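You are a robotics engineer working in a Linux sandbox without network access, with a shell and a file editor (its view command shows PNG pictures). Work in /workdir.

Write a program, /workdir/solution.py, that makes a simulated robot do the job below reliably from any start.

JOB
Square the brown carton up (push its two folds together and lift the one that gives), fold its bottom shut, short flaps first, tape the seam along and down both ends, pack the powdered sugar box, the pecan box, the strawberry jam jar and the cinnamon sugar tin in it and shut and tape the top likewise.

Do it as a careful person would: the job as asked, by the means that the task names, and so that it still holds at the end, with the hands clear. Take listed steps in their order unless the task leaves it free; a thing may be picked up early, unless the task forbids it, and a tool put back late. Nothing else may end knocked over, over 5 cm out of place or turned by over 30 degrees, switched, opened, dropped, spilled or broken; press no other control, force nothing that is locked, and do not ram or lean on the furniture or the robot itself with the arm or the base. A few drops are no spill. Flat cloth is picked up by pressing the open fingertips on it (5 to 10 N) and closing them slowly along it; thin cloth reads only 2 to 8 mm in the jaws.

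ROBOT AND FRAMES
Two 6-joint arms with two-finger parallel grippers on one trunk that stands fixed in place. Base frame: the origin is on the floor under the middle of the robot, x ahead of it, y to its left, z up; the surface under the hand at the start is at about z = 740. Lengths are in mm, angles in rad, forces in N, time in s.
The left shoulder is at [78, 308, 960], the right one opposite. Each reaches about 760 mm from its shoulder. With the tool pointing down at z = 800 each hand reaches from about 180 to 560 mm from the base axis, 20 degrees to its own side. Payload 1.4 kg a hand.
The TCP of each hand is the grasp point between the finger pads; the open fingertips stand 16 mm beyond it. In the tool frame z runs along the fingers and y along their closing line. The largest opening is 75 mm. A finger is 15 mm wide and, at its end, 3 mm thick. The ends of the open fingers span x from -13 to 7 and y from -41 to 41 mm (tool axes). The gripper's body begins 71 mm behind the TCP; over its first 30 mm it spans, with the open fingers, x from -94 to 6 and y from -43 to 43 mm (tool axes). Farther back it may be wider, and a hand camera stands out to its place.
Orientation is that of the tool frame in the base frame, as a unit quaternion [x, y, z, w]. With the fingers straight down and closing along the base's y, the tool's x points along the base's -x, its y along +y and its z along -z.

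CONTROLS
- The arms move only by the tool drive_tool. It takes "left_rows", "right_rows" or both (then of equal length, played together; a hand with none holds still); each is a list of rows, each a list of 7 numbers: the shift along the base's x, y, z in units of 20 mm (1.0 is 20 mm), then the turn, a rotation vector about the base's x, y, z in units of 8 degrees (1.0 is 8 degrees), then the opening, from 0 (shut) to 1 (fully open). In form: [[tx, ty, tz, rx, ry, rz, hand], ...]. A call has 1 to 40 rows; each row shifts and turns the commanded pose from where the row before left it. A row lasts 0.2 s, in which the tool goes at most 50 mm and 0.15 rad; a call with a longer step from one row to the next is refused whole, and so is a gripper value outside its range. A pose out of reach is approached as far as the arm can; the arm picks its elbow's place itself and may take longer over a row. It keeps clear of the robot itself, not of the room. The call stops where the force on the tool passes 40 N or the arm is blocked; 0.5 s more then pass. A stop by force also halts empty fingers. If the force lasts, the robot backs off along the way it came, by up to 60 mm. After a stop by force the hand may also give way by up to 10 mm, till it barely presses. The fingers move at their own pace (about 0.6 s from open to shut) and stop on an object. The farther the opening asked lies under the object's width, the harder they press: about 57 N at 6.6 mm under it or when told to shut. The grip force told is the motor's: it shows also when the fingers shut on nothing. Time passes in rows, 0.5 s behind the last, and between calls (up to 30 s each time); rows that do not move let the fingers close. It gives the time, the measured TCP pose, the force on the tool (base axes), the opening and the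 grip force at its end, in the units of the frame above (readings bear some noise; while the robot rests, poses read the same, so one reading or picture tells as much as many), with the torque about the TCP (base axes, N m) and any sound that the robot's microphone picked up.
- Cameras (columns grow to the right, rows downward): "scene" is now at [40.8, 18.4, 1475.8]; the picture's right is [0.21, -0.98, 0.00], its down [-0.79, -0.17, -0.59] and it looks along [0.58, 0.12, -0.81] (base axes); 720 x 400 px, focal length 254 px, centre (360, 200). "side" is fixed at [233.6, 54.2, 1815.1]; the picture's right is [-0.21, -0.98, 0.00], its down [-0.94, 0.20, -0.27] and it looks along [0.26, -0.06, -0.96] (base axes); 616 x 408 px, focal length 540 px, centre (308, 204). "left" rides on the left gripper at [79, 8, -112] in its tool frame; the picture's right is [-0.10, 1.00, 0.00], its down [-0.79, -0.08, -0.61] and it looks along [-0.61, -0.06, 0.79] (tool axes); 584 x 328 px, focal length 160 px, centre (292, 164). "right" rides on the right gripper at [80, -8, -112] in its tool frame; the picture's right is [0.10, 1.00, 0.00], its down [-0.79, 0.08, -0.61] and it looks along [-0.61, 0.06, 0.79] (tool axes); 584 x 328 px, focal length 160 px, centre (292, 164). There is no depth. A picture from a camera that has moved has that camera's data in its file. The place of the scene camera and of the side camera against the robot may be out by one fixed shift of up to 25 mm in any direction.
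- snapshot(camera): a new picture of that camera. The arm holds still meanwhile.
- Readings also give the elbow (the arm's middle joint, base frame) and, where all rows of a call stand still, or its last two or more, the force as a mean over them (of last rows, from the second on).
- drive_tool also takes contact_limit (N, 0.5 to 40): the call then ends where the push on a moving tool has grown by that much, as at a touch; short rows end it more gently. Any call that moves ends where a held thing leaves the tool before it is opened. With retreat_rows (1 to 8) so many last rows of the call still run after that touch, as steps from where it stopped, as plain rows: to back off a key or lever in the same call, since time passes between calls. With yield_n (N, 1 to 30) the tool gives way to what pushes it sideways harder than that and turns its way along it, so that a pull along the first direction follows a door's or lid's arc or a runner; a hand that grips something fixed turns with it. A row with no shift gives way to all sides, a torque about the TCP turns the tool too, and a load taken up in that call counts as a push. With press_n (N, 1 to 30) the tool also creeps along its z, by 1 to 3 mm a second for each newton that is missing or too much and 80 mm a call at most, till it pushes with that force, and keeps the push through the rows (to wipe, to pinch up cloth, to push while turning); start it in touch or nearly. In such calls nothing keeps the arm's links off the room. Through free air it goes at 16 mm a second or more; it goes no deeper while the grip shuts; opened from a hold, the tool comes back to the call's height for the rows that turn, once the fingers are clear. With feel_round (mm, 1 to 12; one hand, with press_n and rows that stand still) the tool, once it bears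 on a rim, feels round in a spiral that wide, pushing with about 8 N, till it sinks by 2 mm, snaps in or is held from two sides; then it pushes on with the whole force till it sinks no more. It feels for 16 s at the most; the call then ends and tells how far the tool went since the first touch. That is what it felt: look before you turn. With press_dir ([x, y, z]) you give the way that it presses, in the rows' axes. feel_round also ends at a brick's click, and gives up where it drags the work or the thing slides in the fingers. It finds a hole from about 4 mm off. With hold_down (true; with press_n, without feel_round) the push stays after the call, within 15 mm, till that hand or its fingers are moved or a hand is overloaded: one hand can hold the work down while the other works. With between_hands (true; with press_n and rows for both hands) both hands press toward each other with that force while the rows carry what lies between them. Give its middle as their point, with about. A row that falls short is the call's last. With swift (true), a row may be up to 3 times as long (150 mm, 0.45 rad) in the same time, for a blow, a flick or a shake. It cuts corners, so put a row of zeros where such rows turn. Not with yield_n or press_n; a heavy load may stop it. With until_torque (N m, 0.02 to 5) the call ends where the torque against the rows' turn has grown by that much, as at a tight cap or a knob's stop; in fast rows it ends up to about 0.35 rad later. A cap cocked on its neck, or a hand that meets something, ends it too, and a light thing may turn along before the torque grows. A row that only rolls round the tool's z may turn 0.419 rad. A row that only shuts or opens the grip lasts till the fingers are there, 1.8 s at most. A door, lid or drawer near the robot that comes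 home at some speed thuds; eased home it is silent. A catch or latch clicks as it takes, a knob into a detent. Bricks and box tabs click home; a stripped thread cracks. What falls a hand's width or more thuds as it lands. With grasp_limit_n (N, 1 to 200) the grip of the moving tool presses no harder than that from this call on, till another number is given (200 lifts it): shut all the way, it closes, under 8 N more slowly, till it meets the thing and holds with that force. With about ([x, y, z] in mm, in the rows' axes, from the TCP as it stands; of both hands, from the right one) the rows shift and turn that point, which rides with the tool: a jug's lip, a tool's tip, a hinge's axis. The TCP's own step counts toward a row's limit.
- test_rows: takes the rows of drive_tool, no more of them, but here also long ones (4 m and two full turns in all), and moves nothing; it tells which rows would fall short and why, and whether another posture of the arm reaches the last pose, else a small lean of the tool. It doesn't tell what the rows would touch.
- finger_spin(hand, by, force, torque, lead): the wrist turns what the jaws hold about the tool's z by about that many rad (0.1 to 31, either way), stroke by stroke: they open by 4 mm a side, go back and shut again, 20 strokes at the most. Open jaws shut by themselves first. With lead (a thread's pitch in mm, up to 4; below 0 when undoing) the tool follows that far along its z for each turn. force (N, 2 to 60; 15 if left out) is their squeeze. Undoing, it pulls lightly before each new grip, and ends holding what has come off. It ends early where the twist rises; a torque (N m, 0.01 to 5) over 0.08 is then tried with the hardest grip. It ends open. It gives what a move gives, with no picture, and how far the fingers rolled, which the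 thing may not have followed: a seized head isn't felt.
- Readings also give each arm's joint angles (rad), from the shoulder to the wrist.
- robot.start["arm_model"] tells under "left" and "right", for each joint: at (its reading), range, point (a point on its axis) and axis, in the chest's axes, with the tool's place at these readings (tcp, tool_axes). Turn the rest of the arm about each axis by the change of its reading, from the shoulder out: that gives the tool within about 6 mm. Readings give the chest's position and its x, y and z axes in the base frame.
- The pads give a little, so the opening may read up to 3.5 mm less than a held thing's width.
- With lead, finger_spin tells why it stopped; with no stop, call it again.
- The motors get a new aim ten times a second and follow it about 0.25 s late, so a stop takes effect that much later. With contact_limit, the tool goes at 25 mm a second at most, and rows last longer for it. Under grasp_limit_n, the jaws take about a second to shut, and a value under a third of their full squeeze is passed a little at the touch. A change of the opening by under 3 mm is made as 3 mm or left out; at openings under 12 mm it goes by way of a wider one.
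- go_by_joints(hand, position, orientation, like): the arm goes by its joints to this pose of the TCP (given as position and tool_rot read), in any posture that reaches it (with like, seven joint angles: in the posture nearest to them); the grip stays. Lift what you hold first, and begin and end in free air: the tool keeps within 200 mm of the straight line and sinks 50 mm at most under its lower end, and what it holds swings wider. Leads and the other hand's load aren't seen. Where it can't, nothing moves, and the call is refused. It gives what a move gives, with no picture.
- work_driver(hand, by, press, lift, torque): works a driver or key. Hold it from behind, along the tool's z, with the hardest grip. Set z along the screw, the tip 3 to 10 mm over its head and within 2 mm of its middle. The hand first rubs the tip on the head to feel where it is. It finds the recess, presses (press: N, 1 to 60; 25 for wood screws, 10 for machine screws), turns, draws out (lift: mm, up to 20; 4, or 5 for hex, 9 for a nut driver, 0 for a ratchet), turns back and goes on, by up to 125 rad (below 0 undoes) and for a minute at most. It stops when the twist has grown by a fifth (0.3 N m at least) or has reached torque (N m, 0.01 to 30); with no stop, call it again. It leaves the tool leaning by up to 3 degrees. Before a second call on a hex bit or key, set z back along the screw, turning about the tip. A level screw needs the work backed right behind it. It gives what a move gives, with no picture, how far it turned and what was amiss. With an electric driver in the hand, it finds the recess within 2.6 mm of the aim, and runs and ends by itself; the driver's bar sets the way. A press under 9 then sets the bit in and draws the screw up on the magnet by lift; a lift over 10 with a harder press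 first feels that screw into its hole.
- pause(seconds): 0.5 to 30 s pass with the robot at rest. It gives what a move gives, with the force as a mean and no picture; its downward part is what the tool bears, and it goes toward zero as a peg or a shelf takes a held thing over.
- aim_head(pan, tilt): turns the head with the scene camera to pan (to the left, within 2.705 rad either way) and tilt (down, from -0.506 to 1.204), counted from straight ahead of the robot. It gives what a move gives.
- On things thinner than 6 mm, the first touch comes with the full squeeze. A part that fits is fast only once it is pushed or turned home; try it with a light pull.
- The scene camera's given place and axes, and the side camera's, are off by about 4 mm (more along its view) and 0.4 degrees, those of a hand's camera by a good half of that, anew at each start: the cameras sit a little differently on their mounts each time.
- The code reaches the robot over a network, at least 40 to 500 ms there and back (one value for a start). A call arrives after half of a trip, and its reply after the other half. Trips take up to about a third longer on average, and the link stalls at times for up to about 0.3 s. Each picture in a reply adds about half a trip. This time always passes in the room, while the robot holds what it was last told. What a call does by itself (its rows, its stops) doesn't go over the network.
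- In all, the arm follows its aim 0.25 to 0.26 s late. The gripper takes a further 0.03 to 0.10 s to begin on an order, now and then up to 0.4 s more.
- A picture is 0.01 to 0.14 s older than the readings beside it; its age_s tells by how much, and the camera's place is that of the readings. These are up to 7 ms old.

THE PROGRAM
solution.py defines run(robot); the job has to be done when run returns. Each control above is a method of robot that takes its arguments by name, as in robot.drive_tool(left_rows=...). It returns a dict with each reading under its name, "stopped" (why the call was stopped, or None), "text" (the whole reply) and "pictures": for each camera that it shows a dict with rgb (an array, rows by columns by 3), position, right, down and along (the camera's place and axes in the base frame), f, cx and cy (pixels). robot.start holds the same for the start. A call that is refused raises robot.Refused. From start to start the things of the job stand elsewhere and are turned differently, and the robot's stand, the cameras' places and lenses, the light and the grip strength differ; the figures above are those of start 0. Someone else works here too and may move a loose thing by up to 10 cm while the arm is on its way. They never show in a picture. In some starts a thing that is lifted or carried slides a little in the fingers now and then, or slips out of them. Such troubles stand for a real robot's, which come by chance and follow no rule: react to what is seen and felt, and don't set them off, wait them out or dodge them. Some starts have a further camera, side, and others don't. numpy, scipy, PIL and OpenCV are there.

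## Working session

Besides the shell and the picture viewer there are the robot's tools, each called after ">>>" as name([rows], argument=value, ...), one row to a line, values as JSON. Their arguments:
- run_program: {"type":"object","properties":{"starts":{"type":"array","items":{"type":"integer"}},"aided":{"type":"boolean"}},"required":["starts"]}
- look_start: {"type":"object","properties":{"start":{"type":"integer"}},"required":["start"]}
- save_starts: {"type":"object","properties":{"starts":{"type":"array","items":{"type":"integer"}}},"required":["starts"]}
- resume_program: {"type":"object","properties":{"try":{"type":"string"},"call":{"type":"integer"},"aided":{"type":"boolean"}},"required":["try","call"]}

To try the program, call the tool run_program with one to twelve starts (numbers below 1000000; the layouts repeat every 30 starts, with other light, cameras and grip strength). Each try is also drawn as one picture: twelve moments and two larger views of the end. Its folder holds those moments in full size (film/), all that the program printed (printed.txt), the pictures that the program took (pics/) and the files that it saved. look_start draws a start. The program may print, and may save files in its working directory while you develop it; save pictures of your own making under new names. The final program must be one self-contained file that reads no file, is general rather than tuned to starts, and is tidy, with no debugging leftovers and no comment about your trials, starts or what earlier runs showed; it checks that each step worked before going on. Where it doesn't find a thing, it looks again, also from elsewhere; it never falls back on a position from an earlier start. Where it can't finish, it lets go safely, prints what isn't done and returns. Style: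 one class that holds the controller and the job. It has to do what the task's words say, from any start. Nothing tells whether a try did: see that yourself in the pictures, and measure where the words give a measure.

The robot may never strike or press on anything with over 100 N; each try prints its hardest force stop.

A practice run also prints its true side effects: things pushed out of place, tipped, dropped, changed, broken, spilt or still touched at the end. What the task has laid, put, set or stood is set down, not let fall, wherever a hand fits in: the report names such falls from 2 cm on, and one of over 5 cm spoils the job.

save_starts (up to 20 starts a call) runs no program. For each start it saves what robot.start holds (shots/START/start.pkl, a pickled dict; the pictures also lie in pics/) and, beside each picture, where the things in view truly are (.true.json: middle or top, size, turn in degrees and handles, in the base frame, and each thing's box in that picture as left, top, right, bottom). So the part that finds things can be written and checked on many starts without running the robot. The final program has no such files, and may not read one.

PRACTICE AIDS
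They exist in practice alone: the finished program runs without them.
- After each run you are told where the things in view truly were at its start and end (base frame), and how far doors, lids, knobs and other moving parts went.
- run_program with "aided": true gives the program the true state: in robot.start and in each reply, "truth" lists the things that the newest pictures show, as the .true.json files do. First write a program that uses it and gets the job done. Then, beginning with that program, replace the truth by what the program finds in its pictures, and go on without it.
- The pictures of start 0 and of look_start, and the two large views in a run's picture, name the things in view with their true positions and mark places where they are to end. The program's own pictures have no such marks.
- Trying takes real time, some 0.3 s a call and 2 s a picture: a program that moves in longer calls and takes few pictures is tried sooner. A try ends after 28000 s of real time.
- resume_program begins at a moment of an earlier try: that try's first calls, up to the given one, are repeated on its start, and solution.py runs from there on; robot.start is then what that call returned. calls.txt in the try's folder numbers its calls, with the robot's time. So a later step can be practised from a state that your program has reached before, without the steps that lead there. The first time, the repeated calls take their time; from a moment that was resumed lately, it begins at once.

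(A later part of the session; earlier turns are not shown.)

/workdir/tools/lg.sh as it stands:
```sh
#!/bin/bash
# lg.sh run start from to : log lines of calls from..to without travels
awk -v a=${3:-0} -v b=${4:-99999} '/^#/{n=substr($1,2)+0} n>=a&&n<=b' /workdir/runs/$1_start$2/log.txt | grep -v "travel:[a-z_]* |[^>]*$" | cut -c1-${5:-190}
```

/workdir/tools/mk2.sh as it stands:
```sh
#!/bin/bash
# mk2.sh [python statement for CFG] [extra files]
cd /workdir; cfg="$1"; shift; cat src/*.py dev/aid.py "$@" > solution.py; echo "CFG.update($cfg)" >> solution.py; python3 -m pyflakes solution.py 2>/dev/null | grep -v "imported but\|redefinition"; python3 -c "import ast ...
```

```bash
cd /workdir; grep "pick\|stow\|chosen\|relay\|look_at" runs/105_start50/log.txt | sed 's/| c.*yaw//' | cut -c1-130 | tail -32; for s in 53 55 58 59 63 76 86 92; do grep "stow:\(9\|13\|15\|16\|17\) " runs/103_start$s/log.txt | sed 's/| c.*//' | grep -v "w[0-9] " | awk '{print $2,$3,$7,$8}' | grep "stow:9" | tr '\n' ' '; echo; done
```

```text
#580 pick:12 l(-244,101,33) e(-1,0,0) F(0,0,1) w48 jar(-252,91,28) h-6,68  -48 th 89 
#581 pick:17 l(-244,101,94) e(0,0,1) F(0,0,1) w48 jar(-252,91,89) h55,68  -48 th 89 
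#583 relay:4 l(-184,98,50) e(0,-3,-1) F(0,0,1) w47 jar(-195,96,44) h7,74  -48 th 89 
#585 relay:6 l(-186,100,36) e(-2,0,2) F(1,0,-3) w47 jar(-195,96,31) h-6,74  -48 th 89 
#586 relay:9 l(-187,99,30) e(-3,-2,-4) F(0,0,1) w72 jar(-195,101,29) h-5,68  -48 th 89 
#587 relay:10 l(-184,100,99) e(0,-1,2) F(0,0,0) w72 jar(-195,101,29) h-5,68  -48 th 89 
   chosen strawberry jam jar (430,-16,744) right None of 1
#597 pick:5 r(-190,105,93) e(-3,0,-4) F(1,0,-1) w72 jar(-195,101,29) h-5,68  -48 th 89 
  #601 look_at straw r69/32 d(0,-5,7) (5,-3,89)
#602 pick:5 r(-187,105,60) e(0,1,1) F(0,0,0) w72 jar(-195,101,29) h-5,68  -48 th 89 
  #603 look_at straw r66/28 d(0,-1,2) (5,-1,88)
#604 pick:10 r(-190,105,38) e(-1,1,1) F(0,0,0) w72 jar(-195,101,29) h-5,68  -48 th 89 
#608 pick:12 r(-189,106,41) e(-1,2,4) F(0,0,-1) w44 jar(-195,101,28) h-6,68  -48 th 89 
#609 pick:17 r(-187,104,99) e(1,0,2) F(0,0,1) w44 jar(-195,98,84) h50,68  -48 th 89 
#613 stow:4 r(-48,1,190) e(1,1,0) F(0,0,0) w44 jar(-52,1,184) h149,71  -48 th 89 
#617 stow:7 r(-49,-24,85) e(0,1,0) F(0,0,-1) w44 jar(-53,-23,79) h43,71  -48 th 89 
#618 stow:9 r(-45,-21,56) e(4,4,5) F(-1,0,-2) w44 jar(-50,-20,50) h15,70  -48 th 89 lT=-3
#619 stow:17 r(-44,-18,54) e(5,5,3) F(-1,0,-1) w61 jar(-44,-24,32) h1,62  -48 th 89 lT=-4
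#620 stow:18 r(-49,-1,215) e(0,-1,0) F(0,0,0) w61 jar(-44,-24,32) h1,62  -48 th 89 
   chosen cinnamon sugar tin (347,-19,740) right None of 1
#666 pick:5 r(-235,12,82) e(-4,-4,-7) F(2,1,6) w75 tin(-232,9,31) h-7,77  -62 th 89 
  #668 look_at cinna r69/26 d(5,-3,7) (9,3,-90)
#669 pick:5 r(-233,16,50) e(0,1,-1) F(0,0,0) w75 tin(-232,9,31) h-7,77  -62 th 89 
  #670 look_at cinna r74/27 d(0,0,-1) (9,3,89)
#671 pick:10 r(-233,17,29) e(0,1,0) F(0,0,-1) w75 tin(-232,9,31) h-7,77  -62 th 89 
#672 pick:12 r(-233,14,26) e(0,-2,-3) F(0,0,1) w40 tin(-234,9,31) h-7,77  -62 th 89 
#673 pick:17 r(-231,15,92) e(2,-1,3) F(0,0,-1) w40 tin(-235,10,96) h57,77  -62 th 89 lT=11
#677 stow:4 r(50,1,188) e(1,1,-2) F(-1,-1,2) w40 tin(39,-6,191) h151,80  -62 th 89 lT=11
#685 stow:7 r(48,-24,84) e(-1,1,-1) F(0,-1,0) w40 tin(36,-28,93) h54,79  -62 th 89 lT=11
#686 stow:9 r(49,-19,47) e(0,6,3) F(1,-1,-2) w40 tin(39,-23,57) h17,79  -62 th 89 lT=11
#687 stow:17 r(50,-15,46) e(1,8,2) F(0,-1,-1) w66 tin(68,-28,35) h-1,72  -61 th 89 lT=11
#688 stow:18 r(48,-1,216) e(-1,-1,1) F(0,0,-1) w66 tin(68,-28,35) h-1,72  -60 th 89 lT=11
stow:9 r(-42,40,46) sugar(-43,31,44) h19,50 stow:9 r(52,39,44) pecan(47,37,45) h22,45 stow:9 r(-47,-21,53) jar(-44,-28,48) h25,47 stow:9 r(50,-21,47) tin(35,-22,44) h23,43 
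stow:9 r(-47,38,45) sugar(-55,36,36) h11,51 stow:9 r(50,37,39) pecan(46,38,41) h17,48 stow:9 r(-47,-20,51) jar(-44,-26,50) h26,48 stow:9 r(51,-23,44) tin(44,-21,41) h19,44 
stow:9 r(-49,39,47) sugar(-64,36,46) h11,71 stow:9 r(45,40,40) pecan(40,36,39) h17,44 stow:9 r(-51,-17,56) jar(-51,-17,52) h28,48 stow:9 r(49,-17,46) tin(42,-19,41) h19,44 
stow:9 r(-43,39,48) sugar(-44,35,44) h19,50 stow:9 r(49,36,38) pecan(43,29,41) h18,46 stow:9 r(-47,-23,50) jar(-44,-27,42) h19,47 stow:9 r(51,-16,47) tin(41,-19,42) h21,41 
stow:9 r(-45,37,46) sugar(-48,36,43) h19,49 stow:9 r(49,36,39) pecan(42,36,34) h12,44 stow:9 r(-49,-21,54) jar(-49,-23,48) h25,46 stow:9 r(48,-22,46) tin(37,-25,37) h15,44 
stow:9 r(-48,36,48) sugar(-54,42,33) h7,52 stow:9 r(48,37,43) pecan(36,36,43) h20,46 stow:9 r(-52,-23,57) jar(-49,-20,47) h24,47 stow:9 r(48,-19,51) tin(41,-19,42) h20,43 
stow:9 r(-46,36,44) sugar(-50,38,41) h17,48 stow:9 r(49,38,39) pecan(41,39,39) h16,46 stow:9 r(-46,-24,52) jar(-46,-20,47) h23,48 stow:9 r(51,-20,45) tin(43,-20,42) h20,44 
stow:9 r(-47,37,48) sugar(-50,30,47) h21,51 stow:9 r(-45,-20,55) jar(-51,-28,49) h25,49 stow:9 r(52,-20,47) tin(48,-31,35) h14,43 stow:9 r(47,40,44) pecan(42,30,42) h19,46 
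```

```bash
cd /workdir; cat src/e_flaps.py; tools/lg.sh 103 92 660 756 175 | grep -v "^  #.*look s[0-9]* err" | head -70
```

```text
    # ------------------------------------------------------------------ folding the flaps

    def on_short_flap(self, side, angle, grip=OPEN, out=0., push=1.):
        """The right hand astride a short flap's crease, its inner finger bearing on the flap.

        While the flap is steep the finger's sloping back cams its edge over, so that the push is
        mostly downward and the light carton stays put.
        """
        inward = vec(-side, 0, 0)
        up_flap, off_flap = (inward * sin(angle) + UP * cos(angle),
                             UP * sin(angle) - inward * cos(angle))
        if angle < 45:
            tip = up_flap * FLAP - unit(inward + UP) * 18
        else:
            tip = up_flap * np.interp(angle, (45, 90), (FLAP - 18, 56))
        tip = vec(side * LENGTH / 2, -30, self.carton.hinge) + tip + off_flap * 3.5 + UP * out
        lean = np.interp(angle, (58, 112), (36, 0))
        rot = rot_y(-side * lean) @ tool(90, np.interp(angle, (45, 130), (14 - 7 * side, 3)), -90)
        slant = np.interp(angle, (0, 55, 90), (16, 20, 0))
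        force = (inward * sin(slant) - UP * cos(slant)) * push * np.interp(
            angle, (0, 20, 45, 70, 100, 160), (3.3, 4, 6.5, 7.5, 4, 1.5))
        return way(self.at(*tip), rot_z(self.carton.yaw) @ rot, (-3, side * (grip / 2 + 1.5), 16), grip,
                   self.along(*force))

    def fold_short(self, side):
        """Folds a short flap far into the carton, so that it springs back to level."""
        name = 'right' if side > 0 else 'left'
        self.line_up(right=self.on_short_flap(side, 0, out=35, push=0))
        self.go(6, right=self.on_short_flap(side, 0, push=0))
        for part in ((12, 25), (35, 45, 60), (75, 95)):
            self.go(5, right=[self.on_short_flap(side, angle) for angle in part])
        if side * self.miss('right')[0] > 18:
            self.let_go(right=UP * 70)
        else:
            farthest = (160, 26) if self.carton.hinge == HINGE_INVERTED else (152, 33)
            self.go(4, right=[self.on_short_flap(side, *stop) for stop in ((120, 56), (140, 44), farthest)])
            self.go(6, right=[self.on_short_flap(side, 140, 42), self.on_short_flap(side, 117, 54, push=0)])
            self.go(10, rows=2, right=[moved(self.on_short_flap(side, angle, OPEN, out, 0), self.along(-10 * side, 0, 0))
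                                       for angle, out in ((105, 4), (80, 35), (45, 55))])
            self.carton.flaps[name] = 92
        self.look('right', flaps=[name])
        if self.carton.flaps[name] > 62:
            self.folded.append(side)

    def open_shorts(self):
        """The sides of the short flaps that are still up; first the one whose push squares the carton."""
        return sorted({-1, 1} - {*self.folded}, key=lambda side: side * (90.5 - self.carton.shear))

    def fold_next_short(self):
        self.return_gun()
        self.centre_open()
        self.fold_short(self.open_shorts()[0])

    def on_long_flap(self, side, angle, back=0., lift=0., grip=0., press=0.):
        """The left fingers round the left end of a long flap that is folded by this angle."""
        fold = rot_x(side * angle)
        point = vec(-85 - back, side * WIDTH / 2, self.carton.hinge + 4 + lift) + fold @ vec(0, 0, 52)
        rot = rot_z(self.carton.yaw) @ rot_y(back / 8 * sin(angle)) @ fold @ tool(0, 82, 180)
        return way(self.at(*point), rot, grip=grip, force=-press * UP)

    def presser(self, y, up, press=0., grip=0., finger=1, x=77.):
        """A right fingertip (1 the farther, -1 the nearer, 0 between them) on the right end of the long flaps."""
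        rot = self.tool(100, 16, 195) if x < 100 else self.tool(75, 38, 215)
        side = finger * np.sign(rot[:, 1] @ self.along(0, 1, 0))
        return way(self.at(x, y, self.carton.hinge + 6 + up), rot, (-3, side * grip / 2, 16), grip, -press * UP)

    def keeper(self, up, press=0., back=0.):
        """The left fingertips on both long flaps, astride the seam."""
        return way(self.at(-60 - back, 0, self.carton.hinge + 6 + up), self.tool(0, 49, 180), (7, 0, 16), 30,
                   -press * UP)

    def on_shorts(self, up, press=0.):
        """The right fingertips, wide open, on the free ends of both short flaps."""
        return way(self.at(0, -35, self.carton.hinge + up), self.tool(90, 14, -90), TIP, OPEN, -press * UP)

    def pinch_long(self, side, **others):
        """Takes a long flap in the left fingers."""
        name = 'far' if side > 0 else 'near'
        self.line_up(left=self.on_long_flap(side, self.carton.flaps[name], 60, grip=44), **others)
        self.go(10, left=self.on_long_flap(side, self.carton.flaps[name], grip=44))
        self.pinch_flap()

    def roll_long(self, side, *stages):
        """Rolls the pinched flap over, stage by stage, and back if it jams."""
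        name = 'far' if side > 0 else 'near'
        for angle in (angle for angle in stages if angle > self.carton.flaps[name]):
            angles = np.linspace(self.carton.flaps[name], angle, 4)
            self.go(10, left=[self.on_long_flap(side, a, press=4.3) for a in angles])
            self.carton.flaps[name] = angle
            if np.linalg.norm(self.miss('left')) > 15:
                self.go(8, left=[self.on_long_flap(side, a) for a in np.linspace(angle, 5, 4)])
                self.carton.flaps[name], self.folded = 5, []
                raise Trouble('a long flap has jammed on the short ones')

    def leave_long(self, side):
        self.go(rows=4, left=self.on_long_flap(side, 72, 0, 3, 16))
        self.go(10, left=self.on_long_flap(side, 72, 55, 3, 16))

    def fold_long(self, side):
        """Folds a long flap, and leaves the right hand pressing on it."""
        self.pinch_long(side, right=self.on_shorts(85) if side > 0 else self.presser(10, 75, x=125))
        if side > 0:
            self.go(8, right=[self.on_shorts(25), self.on_shorts(0, 3)])
            self.roll_long(side, 28, 45)
            self.go(12, right=[self.on_shorts(25), self.on_shorts(95)])
        self.roll_long(side, 45, 74)
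        self.look(loose=True)
        self.travel('right', self.presser(10 * side, 55, x=125))
        self.go(10, right=[self.presser(20 * side, *stop) for stop in ((38, 0), (14, 0), (14, 5))])
        self.leave_long(side)
        self.go(5, right=self.presser(20 * side, 0, 11))
        self.carton.flaps['far' if side > 0 else 'near'] = 88
        self.look()

    def add_near(self):
        """Folds the near flap too; the right hand spreads its fingers from the far flap over both."""
        self.pinch_long(-1)
        self.roll_long(-1, 35, 74)
        self.go(6, right=[self.presser(24, 42, 2, grip) for grip in (0, 14, 30, 44)], rows=2)
        self.go(6, right=[self.presser(-22, 18, 2, 44, -1), self.presser(-22, 12, 8, 44, -1)])
        self.leave_long(-1)
        self.go(5, right=self.presser(0, -5, 16, 44, 0))
        self.go(12, left=[self.on_long_flap(-1, 72, 75, 40, 16), self.keeper(45, back=30)])

    def press_both(self):
        """Folds whichever long flap is still upright, and presses both down from where they spring back to."""
        for side, name in ((1, 'far'), (-1, 'near')):
            if self.carton.flaps[name] < LEANING:
                self.fold_long(side)
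                self.let_go(left=self.along(-20, 0, 50), right=UP * 70)
                self.look(flaps=[name])
        self.line_up(right=self.presser(0, 72, 0, 72, 0))
        self.go(4, rows=3, right=[self.presser(0, up, press, grip, 0) for up, press, grip in
                                  ((38, 0, 72), (26, 5, 66), (14, 10, 54), (-5, 16, 44))])
        self.carton.flaps.update(near=88, far=88)
        self.travel('left', self.keeper(45, back=30))

    def fold_longs(self):
        """Folds both long flaps, the right hand holding each in turn, and leaves the left one on both."""
        if max(self.carton.flaps['near'], self.carton.flaps['far']) < LEANING:
            self.fold_long(1)
            self.add_near()
        else:
            self.press_both()
        self.carton = changed(self.carton, flaps=dict(SHUT), taped=True)
        self.go(12, left=self.keeper(22))
        self.look('left')
        if self.place_of('right')[2] > self.carton.hinge + 20 or abs(self.place_of('right')[1]) > 16:
            raise Trouble('the right fingers are not on both long flaps')
        self.go(5, left=self.keeper(0))
        self.go(rows=5, left=self.keeper(0, 7.2), right=self.presser(0, -5, 0, 44, 0))
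        self.go(12, right=[self.presser(0, 25, 0, 44, 0), self.presser(0, 55, 0, 44, x=125)])

    def shut_flaps(self):
        """Folds the long flaps, and tacks them with tape while the left hand keeps them down."""
        self.return_gun()
        self.centre_open()
        self.fold_longs()
        self.roll_seam(20)
        self.let_go(left=self.along(-60, 0, 60))
        self.look_at_flaps()
        if not self.carton.taped:
            raise Trouble('the long flaps have sprung open')
#662 pick:10 r(-196,34,23) e(0,0,2) F(0,0,-1) w70 pecan(-198,25,16) h0,32 | c 429,-228,58 yaw -61 th 92 
#663 pick:12 r(-196,35,21) e(1,1,0) F(0,-1,1) w47 pecan(-196,23,16) h0,32 | c 429,-228,58 yaw -61 th 92 
#664 pick:17 r(-196,37,85) e(0,4,4) F(0,-1,1) w47 pecan(-197,27,79) h63,32 | c 429,-228,58 yaw -61 th 92 
#667 stow:4 r(51,0,193) e(4,0,3) F(-2,0,2) w47 pecan(48,-9,189) h169,40 | c 429,-228,58 yaw -61 th 92 
  #672 look s62 r58 r(50,1,190)d(3,1,-1) err(1,9,0,-2) 
#674 stow:7 r(48,37,88) e(1,1,3) F(-1,-1,2) w47 pecan(41,27,86) h63,46 | c 429,-228,58 yaw -61 th 92 
#675 stow:9 r(47,40,44) e(0,4,8) F(0,0,0) w47 pecan(42,30,42) h19,46 | c 430,-227,58 yaw -61 th 92 
#676 stow:17 r(47,38,40) e(0,5,4) F(0,-1,0) w59 pecan(42,35,23) h7,33 | c 432,-225,58 yaw -63 th 92 
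#677 stow:18 r(45,1,216) e(-2,1,1) F(1,0,0) w59 pecan(42,35,23) h7,33 | c 432,-225,58 yaw -63 th 92 
== fold the short top flaps 0 (call 677)
  #681 look s52 r60 r(-121,-48,203)d(-4,-4,0) err(2,10,0,-1) l=8/-0
  #684 look s48 r59 r(-117,-33,203)d(0,-1,0) err(1,12,0,-2) l=7/-0
#685 fold_short:4 r(-118,-32,170) e(0,-2,2) F(0,1,-1) w74 | c 432,-224,58 yaw -63 th 92 
#686 fold_short:6 r(-91,-33,166) e(-4,-3,3) F(2,1,-6) w74 | c 432,-225,58 yaw -63 th 92 rT=19
#687 fold_short:6 r(-53,-32,130) e(4,-2,-9) F(2,-1,-2) w74 | c 432,-225,58 yaw -63 th 92 rT=70
#688 fold_short:6 r(-52,-31,106) e(-7,-1,-1) F(1,0,-4) w74 | c 432,-225,58 yaw -63 th 92 rT=98
#689 fold_short:11 r(-69,-31,67) e(3,-1,6) F(0,0,-5) w34 | c 432,-225,57 yaw -64 th 92 rT=144
#690 fold_short:12 r(-47,-29,88) e(3,1,1) F(-1,0,0) w54 | c 432,-225,58 yaw -64 th 92 rT=117
#691 fold_short:13 r(-56,-31,206) e(1,-1,2) F(0,0,0) w75 | c 432,-225,58 yaw -64 th 92 rT=77
  #693 look s63 r54 r(-57,-31,206)d(0,-1,-1) err(2,10,0,0) l=60/77
== fold the short top flaps 1 (call 693)
  #699 look s64 r53 r(118,-34,205)d(-1,-3,1) err(2,10,0,-1) l=60/77
#701 fold_short:4 r(120,-31,173) e(2,-1,5) F(0,1,0) w74 | c 432,-225,57 yaw -64 th 92 rT=77
#702 fold_short:6 r(92,-31,169) e(4,-1,6) F(-1,1,-6) w74 | c 432,-225,58 yaw -64 th 92 lT=21 rT=77
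#703 fold_short:6 r(50,-35,129) e(-7,-5,-10) F(-2,0,-2) w74 | c 430,-225,58 yaw -65 th 92 lT=74 rT=77
#704 fold_short:6 r(51,-36,104) e(5,-6,-4) F(-1,0,-1) w74 | c 429,-225,58 yaw -65 th 92 lT=100 rT=77
#705 fold_short:11 r(72,-35,65) e(-1,-5,3) F(0,1,-2) w33 | c 430,-225,58 yaw -65 th 92 lT=148 rT=77
#706 fold_short:12 r(48,-32,86) e(-2,-2,0) F(0,0,0) w54 | c 430,-225,58 yaw -65 th 92 lT=119 rT=77
#707 fold_short:13 r(56,-29,208) e(0,1,3) F(0,0,-1) w75 | c 430,-225,58 yaw -65 th 92 lT=78 rT=77
  #709 look s62 r54 r(59,-28,208)d(1,-1,0) err(1,10,0,0) l=60/77 r=84/78
== fold the short top flaps 2 (call 709)
  #715 look s61 r60 r(-123,-33,199)d(-5,-2,-3) err(1,11,0,0) l=66/77
#717 fold_short:4 r(-119,-31,168) e(0,-1,0) F(0,0,0) w75 | c 430,-225,58 yaw -65 th 92 lT=78 rT=77
#718 fold_short:6 r(-82,-38,151) e(6,-8,-12) F(1,0,-1) w75 | c 430,-225,58 yaw -65 th 92 lT=78 rT=77
#719 fold_short:6 r(-42,-40,123) e(14,-10,-17) F(0,0,1) w75 | c 430,-225,58 yaw -65 th 92 lT=78 rT=80
#720 fold_short:6 r(-45,-40,100) e(1,-10,-7) F(0,0,0) w75 | c 430,-225,58 yaw -65 th 92 lT=78 rT=100
#721 fold_short:11 r(-71,-34,68) e(2,-4,7) F(0,1,-5) w33 | c 431,-227,57 yaw -65 th 92 lT=78 rT=144
#722 fold_short:12 r(-48,-30,92) e(2,0,5) F(0,0,-3) w53 | c 431,-226,58 yaw -65 th 92 lT=78 rT=111
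#723 fold_short:13 r(-58,-32,206) e(-2,-2,2) F(1,0,1) w74 | c 431,-227,58 yaw -65 th 92 lT=78 rT=81
  #725 look s61 r58 r(-58,-34,209)d(3,-2,2) err(1,10,0,0) l=60/81
== fold the short top flaps 3 (call 725)
  #730 look s60 r60 r(-121,-33,200)d(-3,-1,-3) err(1,11,0,0) l=64/81
#732 fold_short:4 r(-120,-32,170) e(-2,-2,2) F(1,0,1) w74 | c 431,-227,58 yaw -65 th 92 lT=78 rT=81
#733 fold_short:6 r(-82,-39,152) e(6,-9,-11) F(1,0,-1) w74 | c 431,-226,58 yaw -65 th 92 lT=78 rT=81
#734 fold_short:6 r(-42,-41,121) e(15,-11,-19) F(1,0,2) w74 | c 431,-226,58 yaw -65 th 92 lT=78 rT=81
#735 fold_short:6 r(-46,-40,101) e(0,-10,-7) F(0,0,0) w74 | c 431,-226,58 yaw -65 th 92 lT=78 rT=99
#736 fold_short:11 r(-69,-34,66) e(3,-4,5) F(0,1,-4) w34 | c 431,-227,57 yaw -66 th 92 lT=78 rT=144
#737 fold_short:12 r(-47,-29,88) e(4,1,1) F(-1,0,-1) w54 | c 431,-227,58 yaw -66 th 92 lT=78 rT=114
#738 fold_short:13 r(-56,-33,204) e(1,-3,0) F(-1,1,-1) w75 | c 431,-227,58 yaw -66 th 92 lT=78 rT=83
  #740 look s60 r58 r(-56,-35,207)d(1,-2,3) err(1,10,0,0) l=51/83
== fold the short top flaps 4 (call 740)
  #745 look s61 r59 r(-120,-31,200)d(-3,-1,-4) err(1,11,0,0) l=57/83
#747 fold_short:4 r(-120,-30,169) e(-2,0,1) F(0,0,0) w75 | c 431,-227,58 yaw -66 th 92 lT=78 rT=83
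#748 fold_short:6 r(-84,-39,150) e(4,-9,-12) F(1,0,0) w75 | c 431,-227,58 yaw -66 th 92 lT=78 rT=83
#749 fold_short:6 r(-41,-43,121) e(15,-13,-18) F(0,0,2) w75 | c 431,-227,58 yaw -66 th 92 lT=78 rT=83
#750 fold_short:6 r(-46,-41,101) e(0,-11,-6) F(0,1,-1) w75 | c 431,-227,58 yaw -66 th 92 lT=78 rT=99
#751 fold_short:11 r(-70,-34,66) e(3,-4,5) F(0,1,-4) w34 | c 431,-228,57 yaw -67 th 92 lT=78 rT=144
#752 fold_short:12 r(-47,-32,89) e(3,-2,2) F(-1,0,-1) w54 | c 431,-227,58 yaw -67 th 92 lT=78 rT=113
#753 fold_short:13 r(-58,-32,207) e(-1,-2,3) F(0,0,1) w75 | c 431,-228,58 yaw -67 th 92 lT=78 rT=84
  #755 look s62 r56 r(-58,-33,211)d(1,-1,3) err(1,11,0,0) l=72/84
== fold the long top flaps 0 (call 755)
  #762 look s62 l59 r59 l(-148,70,167)d(-2,0,1) r(0,-37,194)d(0,-2,0) err(1,10,0,0) l=75/84
```

```bash
cd /workdir; for d in runs/09[4-9]_* runs/10[0-3]_*; do [ -f $d/log.txt ] || continue; awk '/fold_short:13|let_go:fold_short/{f=1;next} f&&/look/{print;f=0}' $d/log.txt; done | grep -o " [lr]=[-0-9]*/[-0-9]*" | awk -F'[=/]' '$2<68||$3<68{print $1"="$2"/"$3}' | sort | uniq -c | tr '\n' ' ' | tr -s ' '; echo; tools/lg.sh 103 58 170 232 175 | grep -v "^  #.*look s[0-9]* err" | tail -32
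```

```text
 1 l=51/83 1 l=56/78 2 l=60/77 1 l=60/78 1 l=60/81 1 l=61/62 1 l=63/76 1 l=67/78 
#184 roll_long:5 l(-87,49,225) e(-2,2,-3) F(0,0,-4) w3 | c 438,-213,126 yaw -55 th 87 bB=26 lB=104 rB=105
#185 roll_long:5 l(-87,37,217) e(-2,2,-2) F(1,0,-4) w3 | c 438,-213,126 yaw -55 th 87 bB=44 lB=104 rB=105
#186 fold_long:6 r(0,-37,275) e(0,-2,2) F(0,0,0) w75 | c 438,-213,126 yaw -56 th 87 bB=44 lB=104 rB=105
#187 roll_long:5 l(-87,24,196) e(-2,2,-1) F(1,0,-4) w3 | c 438,-213,126 yaw -56 th 87 bB=73 lB=104 rB=103
#190 fold_long:10 r(75,18,201) e(-2,-2,2) F(0,0,-5) w0 | c 439,-213,126 yaw -55 th 87 bB=75 lB=88 rB=89
#191 leave_long:1 l(-88,26,202) e(-3,3,0) F(4,1,-1) w16 | c 439,-213,126 yaw -55 th 87 bB=77 lB=88 rB=89
#192 leave_long:2 l(-141,23,202) e(-1,1,0) F(3,1,-1) w16 | c 438,-212,126 yaw -55 th 88 bB=79 lB=88 rB=89
#193 fold_long:12 r(75,17,186) e(-2,-3,2) F(0,0,-11) w0 | c 439,-212,126 yaw -55 th 88 bB=90 lB=90 rB=90
  #198 look s57 l71 l(-146,-69,232)d(0,2,-2) err(5,-1,0,-1) r=111/90 f=98/90
#200 pinch_long:4 l(-88,-74,233) e(-3,-3,-1) F(7,0,-2) w44 | c 439,-212,126 yaw -55 th 88 bB=90 lB=90 rB=90
#201 pinch_flap:1 l(-88,-70,232) e(-3,2,-3) F(5,0,-1) w3 | c 438,-212,126 yaw -55 th 87 bB=90 lB=90 rB=90
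#202 roll_long:5 l(-87,-41,222) e(-2,1,-3) F(-3,0,-3) w3 | c 440,-212,127 yaw -55 th 88 bB=90 fB=33 lB=90 rB=90
#203 roll_long:5 l(-88,-21,193) e(-3,1,-4) F(1,0,-4) w3 | c 440,-212,126 yaw -55 th 88 bB=90 fB=73 lB=90 rB=90 bT=3
#204 add_near:4 r(75,31,223) e(-2,7,-4) F(1,-2,1) w44 | c 438,-213,126 yaw -56 th 88 bB=83 fB=74 lB=89 rB=89
#205 add_near:5 r(85,-7,199) e(8,15,2) F(-1,-2,-6) w44 | c 437,-214,126 yaw -56 th 88 bB=85 fB=75 lB=89 rB=90
#206 leave_long:1 l(-88,-26,198) e(-3,-4,-4) F(1,0,0) w16 | c 436,-215,126 yaw -57 th 88 bB=87 fB=77 lB=89 rB=90
#207 leave_long:2 l(-141,-27,204) e(-1,-4,2) F(-3,1,1) w16 | c 432,-215,126 yaw -56 th 88 bB=86 fB=74 lB=89 rB=90
#208 add_near:7 r(78,6,190) e(1,6,10) F(0,0,-19) w43 | c 429,-217,126 yaw -57 th 88 bB=90 fB=79 lB=90 rB=90
#209 add_near:8 l(-92,-1,228) e(-2,-1,-2) F(-1,0,1) w30 | c 429,-217,126 yaw -57 th 88 bB=90 fB=79 lB=90 rB=90
#210 fold_longs:8 l(-62,1,204) e(-2,1,-2) F(-1,0,1) w30 | c 429,-217,126 yaw -56 th 88 fB=79
  #212 look s57 l60 l(-62,9,204)d(-2,-2,0) err(4,-1,0,-1) n=90/79
!! TROUBLE the right fingers are not on both long flaps
#213 let_go:withdraw r(83,-4,298) e(-1,6,2) F(1,-1,2) w44 | c 420,-224,126 yaw -61 th 88 bB=53 fB=46 lB=88 rB=88
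#214 let_go:withdraw l(-134,6,287) e(-2,0,3) F(0,0,0) w30 | c 420,-224,126 yaw -61 th 88 bB=53 fB=46 lB=88 rB=88
== find the carton again 0 (call 216)
== fold the long bottom flaps 1 (call 217)
  #224 look s58 r52 r(75,3,257)d(1,4,1) err(5,0,0,-1) 
#226 press_both:8 r(77,-3,190) e(0,-3,11) F(0,2,-22) w43 | c 422,-222,126 yaw -60 th 87 bB=78 fB=90 lB=90 rB=90
#228 fold_longs:8 l(-63,0,205) e(-3,0,-1) F(-1,0,1) w30 | c 422,-221,126 yaw -60 th 87 bB=78
  #230 look s59 l61 l(-61,0,207)d(0,1,1) err(4,-1,0,0) f=90/78
#231 fold_longs:12 l(-55,4,193) e(5,4,8) F(-2,-1,0) w30 | c 422,-221,126 yaw -60 th 87 bB=78
#232 fold_longs:13 l(-64,2,181) e(-4,2,-3) F(-1,0,-6) w30 r(76,-3,198) e(-1,-3,18) F(0,2,-4) w44 | c 422,-221,126 yaw -60 th 87 
```

```bash
cd /workdir; sed -i 's/if self.carton.flaps\[name\] > 62:/if self.carton.flaps[name] > 48:/' src/e_flaps.py; cat src/g_flip.py; tools/lg.sh 103 86 393 440 175
```

```text
    # ------------------------------------------------------------------ turning the carton over

    def on_ends(self, y, z, out=0., squeeze=0.):
        """A corner of a fingertip of each hand on the carton's end walls, so that it can swing between them."""
        back = rot_z(np.clip(self.spot.yaw - self.carton.yaw, -12, 12))
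        rot = back @ frame(self.along(-.46, .66, -.6), self.along(.15, -.67, -.74))
        finger = -np.sign(rot[:, 1] @ self.along(1, 0, 0)) * (OPEN / 2 + 3)
        return dict(
            left=way(self.at(-104 - out, y, z), back @ self.tool(8, 56, 90), (-9, 0, 16), 0, self.along(squeeze, 0, 0)),
            right=way(self.at(104 + out, y, z), rot, (-9, finger, 16), OPEN, self.along(-squeeze, 0, 0)))

    def between(self, pace, *stages):
        self.go(pace, **{hand: [stage[hand] for stage in stages] for hand in HANDS})

    def on_walls(self, foot, facing, half, out=0., squeeze=0.):
        """A fingertip of each hand on opposite walls; the right one's wall looks toward `facing`."""
        swing, z = .32 * (facing - self.spot.yaw), self.carton.hinge - 20
        left, right = (foot + rot_z(facing) @ p for p in (vec(-half - out, -42, z), vec(half + out, 0, z - 8)))
        line, heading = unit(right - left) * squeeze, self.spot.yaw + swing
        return dict(left=way(left, tool(heading, 53 + z / 7.5, heading + 180), TIP, 0, line),
                    right=way(right, tool(heading + 135, 33, heading - 45), TIP, 0, -line))

    def bring_to_spot(self, quarters):
        """Slides the shut carton onto the work spot between two fingertips, with a quarter turn or none."""
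        carton, spot = self.carton, self.spot
        facing = spot.yaw - 90 * quarters + wrap(carton.yaw - spot.yaw, 90)
        half = 104 if abs(wrap(facing - carton.yaw, 180)) < 45 else 74
        self.line_up(**self.on_walls(carton.foot, facing, half, 26))
        carton = self.carton
        facing += wrap(carton.yaw - facing, 90)
        self.between(5, self.on_walls(carton.foot, facing, half))
        self.go(rows=4, **self.on_walls(carton.foot, facing, half, squeeze=4))
        self.between(7, *(self.on_walls(carton.foot + (spot.foot - carton.foot) * u, facing + (spot.yaw - facing) * u,
                                        half, squeeze=4) for u in np.linspace(0, 1, 2 + 6 * quarters)[1:]))
        self.carton = changed(carton, foot=spot.foot, yaw=carton.yaw + spot.yaw - facing)
        foot, facing = spot.foot, spot.yaw
        for _ in range(2):
            self.look()
            shift, turn = spot.foot - self.carton.foot, wrap(spot.yaw - self.carton.yaw, 90)
            if 1 < np.linalg.norm(shift) / 14 + abs(turn) / 4 < 8:
                foot, facing = foot + shift, facing + 1.2 * turn
                self.between(4, self.on_walls(foot, facing, half, squeeze=4))
                self.carton = changed(self.carton, foot=spot.foot, yaw=self.carton.yaw + turn)
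        self.let_go(left=rot_z(spot.yaw) @ vec(-40, 0, 10), right=rot_z(spot.yaw) @ vec(35, -35, 50))
        self.look()

    def centre_shut(self):
        """Brings the shut carton back to the work spot, lengthwise, if it has strayed."""
        for _ in range(4):
            self.carton.yaw = self.spot.yaw + wrap(self.carton.yaw - self.spot.yaw, 180)
            if not self.astray(20, 6):
                return
            self.bring_to_spot(int(abs(self.carton.yaw - self.spot.yaw) > 45))
        raise Trouble('the carton does not come to the work spot')

    def take_ends(self, y, z):
        for hand, w in self.on_ends(y - 25, z + 22, 36).items():
            self.travel(hand, w)
        self.between(15, self.on_ends(y, z, 25))
        self.line_up(**self.on_ends(y, z, 25))
        self.between(5, self.on_ends(y, z))
        self.go(rows=6, **self.on_ends(y, z, squeeze=4.5))

    def leave_ends(self, y, z):
        self.go(rows=4, **self.on_ends(y, z))
        self.between(8, self.on_ends(y, z, 22), self.on_ends(-40, max(130, z), 35))
        self.park(*HANDS)

    def centre_open(self):
        """Slides the open carton back to the work spot if it has strayed."""
        z = self.carton.hinge - 30
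        for _ in range(2):
            if not self.astray(20, 6):
                return
            if min(self.rate(hand, [w]) for hand, w in self.on_ends(0, z, 25).items()) < 6:
                self.bring_to_spot(0)
            else:
                self.take_ends(0, z)
                self.carton = changed(self.carton, foot=self.spot.foot, yaw=self.spot.yaw)
                self.between(4, self.on_ends(0, z, squeeze=4.5))
                self.leave_ends(0, z)
                self.look()

    def turn_over(self):
        """Lifts the carton below its middle, so that it swings over, and rolls it down on its edge."""
        if not self.carton.hinge:
            return self.stand_up()
        self.centre_shut()
        self.take_ends(-22, 84)
        self.between(6, self.on_ends(-70, 158, squeeze=4.5))
        for stop in ((-66, 135), (-40, 130), (-10, 119), (22, 98)):
            self.between(4, self.on_ends(*stop, squeeze=4.5))
        self.carton = changed(self.carton, hinge=HINGE_UPRIGHT, flaps=STRAIGHT, under=SHUT, taped=False)
        self.leave_ends(22, 98)
        self.look(anyhow=True)
#396 take_ends:3 l(-129,-23,83) e(0,-1,-2) F(0,0,0) w0 r(130,-23,82) e(1,-1,-2) F(0,1,0) w75 | c 448,-230,126 yaw -65 th 92 
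  #402 look s55 l64 r59 l(-131,-18,82)d(-1,4,0) r(131,-19,85)d(2,3,2) err(4,0,-1,0) 
#404 take_ends:5 l(-111,-19,77) e(-7,3,-7) F(2,0,-1) w0 r(110,-23,82) e(7,-1,-2) F(-2,1,-2) w75 | c 450,-231,126 yaw -65 th 92 
#405 take_ends:6 l(-108,-20,80) e(-4,2,-4) F(4,0,0) w0 r(107,-24,82) e(3,-2,-2) F(-6,1,-1) w75 | c 456,-230,127 yaw -68 th 92 
#406 turn_over:6 l(-110,-65,148) e(-6,5,-10) F(3,-1,1) w0 r(106,-72,155) e(2,-2,-3) F(-5,1,-1) w75 | c 419,-250,98 yaw -69 th 92 up[-10,34,93] 
#407 turn_over:8 l(-106,-65,134) e(-2,1,-1) F(5,0,-1) w0 r(111,-66,132) e(7,0,-3) F(-6,1,-1) w75 | c 424,-247,88 yaw -68 th 92 up[0,34,94] 
#408 turn_over:8 l(-107,-42,128) e(-3,-2,-2) F(7,1,-2) w0 r(110,-42,127) e(6,-2,-3) F(-6,1,-1) w75 | c 448,-236,85 yaw -68 th 92 up[0,26,97] 
#409 turn_over:8 l(-107,-13,116) e(-3,-3,-3) F(8,2,-3) w0 r(109,-11,117) e(5,-1,-2) F(-6,0,-1) w75 | c 482,-221,80 yaw -68 th 92 up[-1,11,99] 
#410 turn_over:8 l(-105,19,96) e(-1,-3,-2) F(7,1,-2) w0 r(111,20,102) e(7,-2,4) F(-6,2,-3) w75 | c 515,-208,74 yaw -68 th 92 
#411 leave_ends:1 l(-108,22,94) e(-4,0,-4) F(3,1,-2) w0 r(115,23,103) e(11,1,5) F(-3,2,-3) w75 | c 515,-208,74 yaw -68 th 92 
#412 leave_ends:2 l(-141,-39,128) e(-2,1,-2) F(0,0,0) w0 r(140,-43,130) e(1,-3,0) F(0,1,-1) w75 | c 515,-208,74 yaw -68 th 92 
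  #415 look s63 err(3,0,0,-4) 
== turn the carton over 1 (call 415)
  #421 look s66 r66 r(1,-149,186)d(-2,1,0) err(3,1,0,-4) 
#422 push_tube:10 r(5,-116,187) e(2,-3,0) F(-1,0,2) w0 | c 540,-198,74 yaw -68 th 92 
  #424 look s62 err(3,1,0,-4) 
  #430 look s63 l65 l(-79,-148,178)d(2,-2,-3) err(3,0,0,-4) 
#432 raise_tube:7 l(-12,-117,144) e(-2,-4,-3) F(2,1,-1) w60 | c 540,-198,74 yaw -68 th 92 
#433 pinch_flap:1 l(2,-116,175) e(12,-3,29) F(-1,0,-3) w3 | c 540,-202,94 yaw -71 th 92 up[20,5,98] bT=-4
#434 raise_tube:10 l(-44,-39,186) e(-5,-2,-9) F(-3,-1,3) w3 | c 434,-218,99 yaw -60 th 88 up[-1,100,3] 
#435 raise_tube:11 l(-42,-40,168) e(-4,-2,-7) F(-2,-1,2) w3 | c 435,-220,81 yaw -60 th 88 up[-1,100,3] 
  #436 look s64 err(6,2,0,-1) 
#437 stand_up:19 l(-18,66,171) e(-2,-2,-4) F(-3,0,1) w50 | c 446,-217,58 yaw -56 th 88 
#438 stand_up:20 l(-68,64,233) e(-2,-4,-3) F(-4,0,2) w50 | c 446,-217,58 yaw -56 th 88 
  #440 look s66 err(2,-1,0,-1) 
== pack the things 0 (call 440)
   chosen powdered sugar box (593,75,744) left (386,-18,740) of 4
```

```bash
cd /workdir; cp -r src src_106; tools/mk2.sh "bad=6"
```

```text
(no output)
```

>>> run_program(starts=[31,37,68,40,41,42,75,49,50,87], aided=true)

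```text
start 31: the program ran to its end; ended at 1466 s after 709 calls; force stops 0; side effects: none; picture: runs/106_start31/film.png
truly, at the start (base frame, mm): powdered sugar box middle [651.0, 267.0, 762.0], turned 153.0 degrees; brown carton inside top [460.0, -92.0, 813.0], turned -116.0 degrees; pecan box middle [566.0, 311.0, 760.0], turned 153.0 degrees; strawberry jam jar middle [607.0, 180.0, 766.0], turned 153.0 degrees; cinnamon sugar tin middle [521.0, 223.0, 764.0], turned 153.0 degrees; brown carton back bottom flap middle [360.0, -199.0, 751.0], turned to 0.0 degrees (shut 90.0, open 0.0); brown carton right bottom flap middle [350.0, -228.0, 744.0], turned to -0.0 degrees (shut 90.0, open 0.0); brown carton front bottom flap middle [422.0, -74.0, 742.0], turned to 0.0 degrees (shut 90.0, open 0.0); brown carton left bottom flap middle [439.0, -49.0, 748.0], turned to 0.0 degrees (shut 90.0, open 0.0); yellow napkin middle [486.0, 599.0, 764.0], its own corners [[453.0, 629.0, 741.0], [474.0, 481.0, 745.0], [515.0, 625.0, 799.0], [494.0, 723.0, 729.0]], 22% lying open; brown carton back wall middle [442.0, -240.0, 751.0], turned to 178.0 degrees (shut 90.0, open 0.0); brown carton left wall middle [517.0, -87.0, 748.0], turned to 2.0 degrees (shut 90.0, open 0.0); brown carton back top flap middle [524.0, -280.0, 751.0], turned to 0.0 degrees (shut 90.0, open 0.0); brown carton front top flap middle [586.0, -155.0, 742.0], turned to 0.0 degrees (shut 90.0, open 0.0); brown carton left top flap middle [596.0, -126.0, 748.0], turned to 0.0 degrees (shut 90.0, open 0.0)
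truly, at the end (base frame, mm): brown carton middle [346.0, -248.0, 797.0], turned 121.0 degrees; powdered sugar box middle [674.0, 259.0, 762.0], turned 153.0 degrees; pecan box middle [463.0, -232.0, 764.0], turned 33.0 degrees; strawberry jam jar middle [375.0, -191.0, 769.0], turned -31.0 degrees; cinnamon sugar tin middle [416.0, -259.0, 767.0], turned -72.0 degrees; brown carton front top flap middle [345.0, -249.0, 889.0], turned to -0.5 degrees (shut 90.0, open 0.0); brown carton left top flap middle [461.0, -302.0, 885.0], turned to -0.7 degrees (shut 90.0, open 0.0); brown carton left wall middle [461.0, -301.0, 798.0], turned to 92.1 degrees (shut 90.0, open 0.0); brown carton back top flap middle [472.0, -179.0, 890.0], turned to -1.1 degrees (shut 90.0, open 0.0); brown carton left bottom flap middle [444.0, -270.0, 746.0], turned to 89.7 degrees (shut 90.0, open 0.0); red tape gun middle [491.0, -591.0, 769.0], turned 22.0 degrees; brown carton front bottom flap middle [377.0, -230.0, 742.0], turned to 89.9 degrees (shut 90.0, open 0.0); yellow napkin middle [486.0, 599.0, 764.0], its own corners [[453.0, 629.0, 741.0], [474.0, 481.0, 745.0], [515.0, 625.0, 799.0], [494.0, 723.0, 729.0]], 22% lying open; brown carton right top flap middle [356.0, -127.0, 885.0], turned to -0.0 degrees (shut 90.0, open 0.0); brown carton back wall middle [472.0, -179.0, 798.0], turned to 87.9 degrees (shut 90.0, open 0.0); brown carton back bottom flap middle [442.0, -197.0, 742.0], turned to 89.6 degrees (shut 90.0, open 0.0)
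truly, parts that move: brown carton back bottom flap turns from 90 (shut) to 0 (open) degrees: 0 at the start, -2.3 to 90.4 on the way, 89.6 at the end; brown carton right bottom flap turns from 90 (shut) to 0 (open) degrees: -0 at the start, -1.2 to 155.9 on the way, 89.7 at the end; brown carton front bottom flap turns from 90 (shut) to 0 (open) degrees: 0 at the start, -1.5 to 90.4 on the way, 89.9 at the end; brown carton left bottom flap turns from 90 (shut) to 0 (open) degrees: 0 at the start, -0.4 to 155.9 on the way, 89.7 at the end; brown carton back wall turns from 90 (shut) to 0 (open) degrees: 178 at the start, 45 to 178 on the way, 87.9 at the end; brown carton left wall turns from 90 (shut) to 0 (open) degrees: 2 at the start, 2 to 135 on the way, 92.1 at the end; brown carton back top flap turns from 90 (shut) to 0 (open) degrees: 0 at the start, -3 to 2.7 on the way, -1.1 at the end; brown carton front top flap turns from 90 (shut) to 0 (open) degrees: 0 at the start, -1.1 to 1.5 on the way, -0.5 at the end
Trouble with "pack the things": the right hand has lost what it held
Trouble with "pack the things": the left hand has lost what it held
Trouble with "pack the things": the left hand has lost what it held
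Trouble with "pack the things": the left hand has lost what it held
Trouble with "pack the things": the left hand has lost what it held
Trouble with "pack the things": the left hand has lost what it held
Trouble with "pack the things": the powdered sugar box is not where it was
fith@0 meha@6 lata@25 sqca@44 stca@97 fosh@118 fosh@132 folo@145 tabo@239 tabo@281 tabo@399 tuca@419 path@442 path@460 path@482 path@503! fica@522 path@523 path@551! fica@569 path@570 path@595 path@620! fica@639 path@640! fica@659 path@660! fica@678 path@679! fica@696 path@697! end@709 real 887s cpu 110 | c 409,-213,58 yaw -59 th 88

start 37: the program ran to its end; ended at 753 s after 372 calls; force stops 0; side effects: none; picture: runs/106_start37/film.png
truly, at the start (base frame, mm): brown carton middle [530.0, -87.0, 742.0], turned -92.0 degrees; powdered sugar box middle [538.0, 199.0, 762.0], turned 151.0 degrees; brown carton inside top [481.0, -85.0, 813.0], turned -92.0 degrees; pecan box middle [454.0, 245.0, 760.0], turned 151.0 degrees; strawberry jam jar middle [491.0, 113.0, 766.0], turned 151.0 degrees; cinnamon sugar tin middle [407.0, 159.0, 764.0], turned 151.0 degrees; brown carton front bottom flap middle [439.0, -83.0, 742.0], turned to 0.0 degrees (shut 90.0, open 0.0); brown carton left bottom flap middle [444.0, -53.0, 748.0], turned to 0.0 degrees (shut 90.0, open 0.0); brown carton back bottom flap middle [433.0, -223.0, 751.0], turned to 0.0 degrees (shut 90.0, open 0.0); yellow napkin middle [536.0, 599.0, 764.0], its own corners [[503.0, 629.0, 741.0], [524.0, 481.0, 745.0], [565.0, 625.0, 799.0], [544.0, 723.0, 729.0]], 22% lying open; brown carton left wall middle [531.0, -57.0, 748.0], turned to 2.0 degrees (shut 90.0, open 0.0); brown carton back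 wall middle [524.0, -226.0, 751.0], turned to 178.0 degrees (shut 90.0, open 0.0); toppings tray middle [473.0, 180.0, 746.0], turned 151.0 degrees
truly, at the end (base frame, mm): powdered sugar box middle [538.0, 199.0, 762.0], turned 151.0 degrees; brown carton inside top [431.0, -219.0, 916.0], turned 118.0 degrees; pecan box middle [454.0, 245.0, 760.0], turned 151.0 degrees; strawberry jam jar middle [491.0, 113.0, 766.0], turned 151.0 degrees; cinnamon sugar tin middle [407.0, 159.0, 764.0], turned 151.0 degrees; brown carton left bottom flap middle [462.0, -276.0, 918.0], turned to 89.7 degrees (shut 90.0, open 0.0); brown carton back bottom flap middle [398.0, -234.0, 922.0], turned to 90.0 degrees (shut 90.0, open 0.0); brown carton back wall middle [366.0, -251.0, 866.0], turned to 91.1 degrees (shut 90.0, open 0.0); brown carton left wall middle [478.0, -307.0, 866.0], turned to 88.9 degrees (shut 90.0, open 0.0); brown carton front bottom flap middle [462.0, -201.0, 922.0], turned to 90.1 degrees (shut 90.0, open 0.0); brown carton back top flap middle [366.0, -251.0, 775.0], turned to 0.6 degrees (shut 90.0, open 0.0); brown carton left top flap middle [478.0, -307.0, 779.0], turned to 0.0 degrees (shut 90.0, open 0.0); brown carton right bottom flap middle [398.0, -160.0, 918.0], turned to 89.7 degrees (shut 90.0, open 0.0); brown carton right wall middle [381.0, -128.0, 866.0], turned to 88.9 degrees (shut 90.0, open 0.0); yellow napkin middle [536.0, 599.0, 764.0], its own corners [[503.0, 629.0, 741.0], [524.0, 481.0, 745.0], [565.0, 625.0, 799.0], [544.0, 723.0, 729.0]], 22% lying open; red tape gun middle [528.0, -657.0, 769.0], turned 54.0 degrees
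truly, parts that move: brown carton front bottom flap turns from 90 (shut) to 0 (open) degrees: 0 at the start, -3.6 to 90.3 on the way, 90.1 at the end; brown carton left bottom flap turns from 90 (shut) to 0 (open) degrees: 0 at the start, 0 to 154.4 on the way, 89.7 at the end; brown carton back bottom flap turns from 90 (shut) to 0 (open) degrees: 0 at the start, -2.3 to 90.4 on the way, 90 at the end; brown carton left wall turns from 90 (shut) to 0 (open) degrees: 2 at the start, 2 to 135 on the way, 88.9 at the end; brown carton back wall turns from 90 (shut) to 0 (open) degrees: 178 at the start, 45 to 178 on the way, 91.1 at the end; brown carton back top flap turns from 90 (shut) to 0 (open) degrees: 0 at the start, -0.2 to 2 on the way, 0.6 at the end; brown carton right bottom flap turns from 90 (shut) to 0 (open) degrees: -0 at the start, -0 to 152.1 on the way, 89.7 at the end; brown carton right wall turns from 90 (shut) to 0 (open) degrees: 2 at the start, 2 to 135 on the way, 88.9 at the end
Trouble with "fold the long bottom flaps": stopped in row 7 (right hand): the held thing left the tool; the commanded pose is now the measured one
Trouble with "tape the bottom": stopped in row 12 (right hand): the held thing left the tool; the commanded pose is now the measured one
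Trouble with "lay the tape gun ready": the right hand cannot reach where it has to go
Trouble with "lay the tape gun ready": the right hand cannot reach where it has to go
Trouble with "lay the tape gun ready": the right hand cannot reach where it has to go
Trouble with "lay the tape gun ready": the right hand cannot reach where it has to go
Trouble with "lay the tape gun ready": the right hand cannot reach where it has to go
fith@0 meha@6 lata@22 sqca@39 stca@85 fosh@109 fosh@122 folo@138! fica@215 fita@216 folo@218 tabo@261 tabo@302! fica@357 fita@358 lata@360! fica@360 fita@361 lata@363! fica@363 fita@364 lata@366! fica@366 fita@367 lata@369! fica@369 fita@370 lata@372! end@372 real 504s cpu 49 | c 430,-218,126 yaw -62 th 89

start 68: the program ran to its end; ended at 2072 s after 1003 calls; force stops 0; side effects: none; picture: runs/106_start68/film.png
truly, at the start (base frame, mm): brown carton middle [556.0, -266.0, 742.0], turned -108.0 degrees; powdered sugar box middle [485.0, 123.0, 762.0], turned -108.0 degrees; brown carton inside top [509.0, -250.0, 813.0], turned -108.0 degrees; pecan box middle [455.0, 32.0, 760.0], turned -108.0 degrees; strawberry jam jar middle [578.0, 93.0, 766.0], turned -108.0 degrees; cinnamon sugar tin middle [548.0, 2.0, 764.0], turned -108.0 degrees; yellow napkin middle [486.0, 499.0, 764.0], its own corners [[453.0, 529.0, 741.0], [474.0, 381.0, 745.0], [515.0, 525.0, 799.0], [494.0, 623.0, 729.0]], 22% lying open; brown carton left bottom flap middle [482.0, -210.0, 748.0], turned to 0.0 degrees (shut 90.0, open 0.0); brown carton front bottom flap middle [469.0, -237.0, 742.0], turned to 0.0 degrees (shut 90.0, open 0.0); brown carton back bottom flap middle [426.0, -370.0, 751.0], turned to 0.0 degrees (shut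 90.0, open 0.0); brown carton right bottom flap middle [420.0, -400.0, 744.0], turned to -0.0 degrees (shut 90.0, open 0.0); brown carton left wall middle [565.0, -237.0, 748.0], turned to 2.0 degrees (shut 90.0, open 0.0); brown carton back wall middle [513.0, -399.0, 751.0], turned to 178.0 degrees (shut 90.0, open 0.0); brown carton left top flap middle [649.0, -264.0, 748.0], turned to 0.0 degrees (shut 90.0, open 0.0); brown carton front top flap middle [643.0, -294.0, 742.0], turned to 0.0 degrees (shut 90.0, open 0.0); toppings tray middle [515.0, 63.0, 746.0], turned -108.0 degrees
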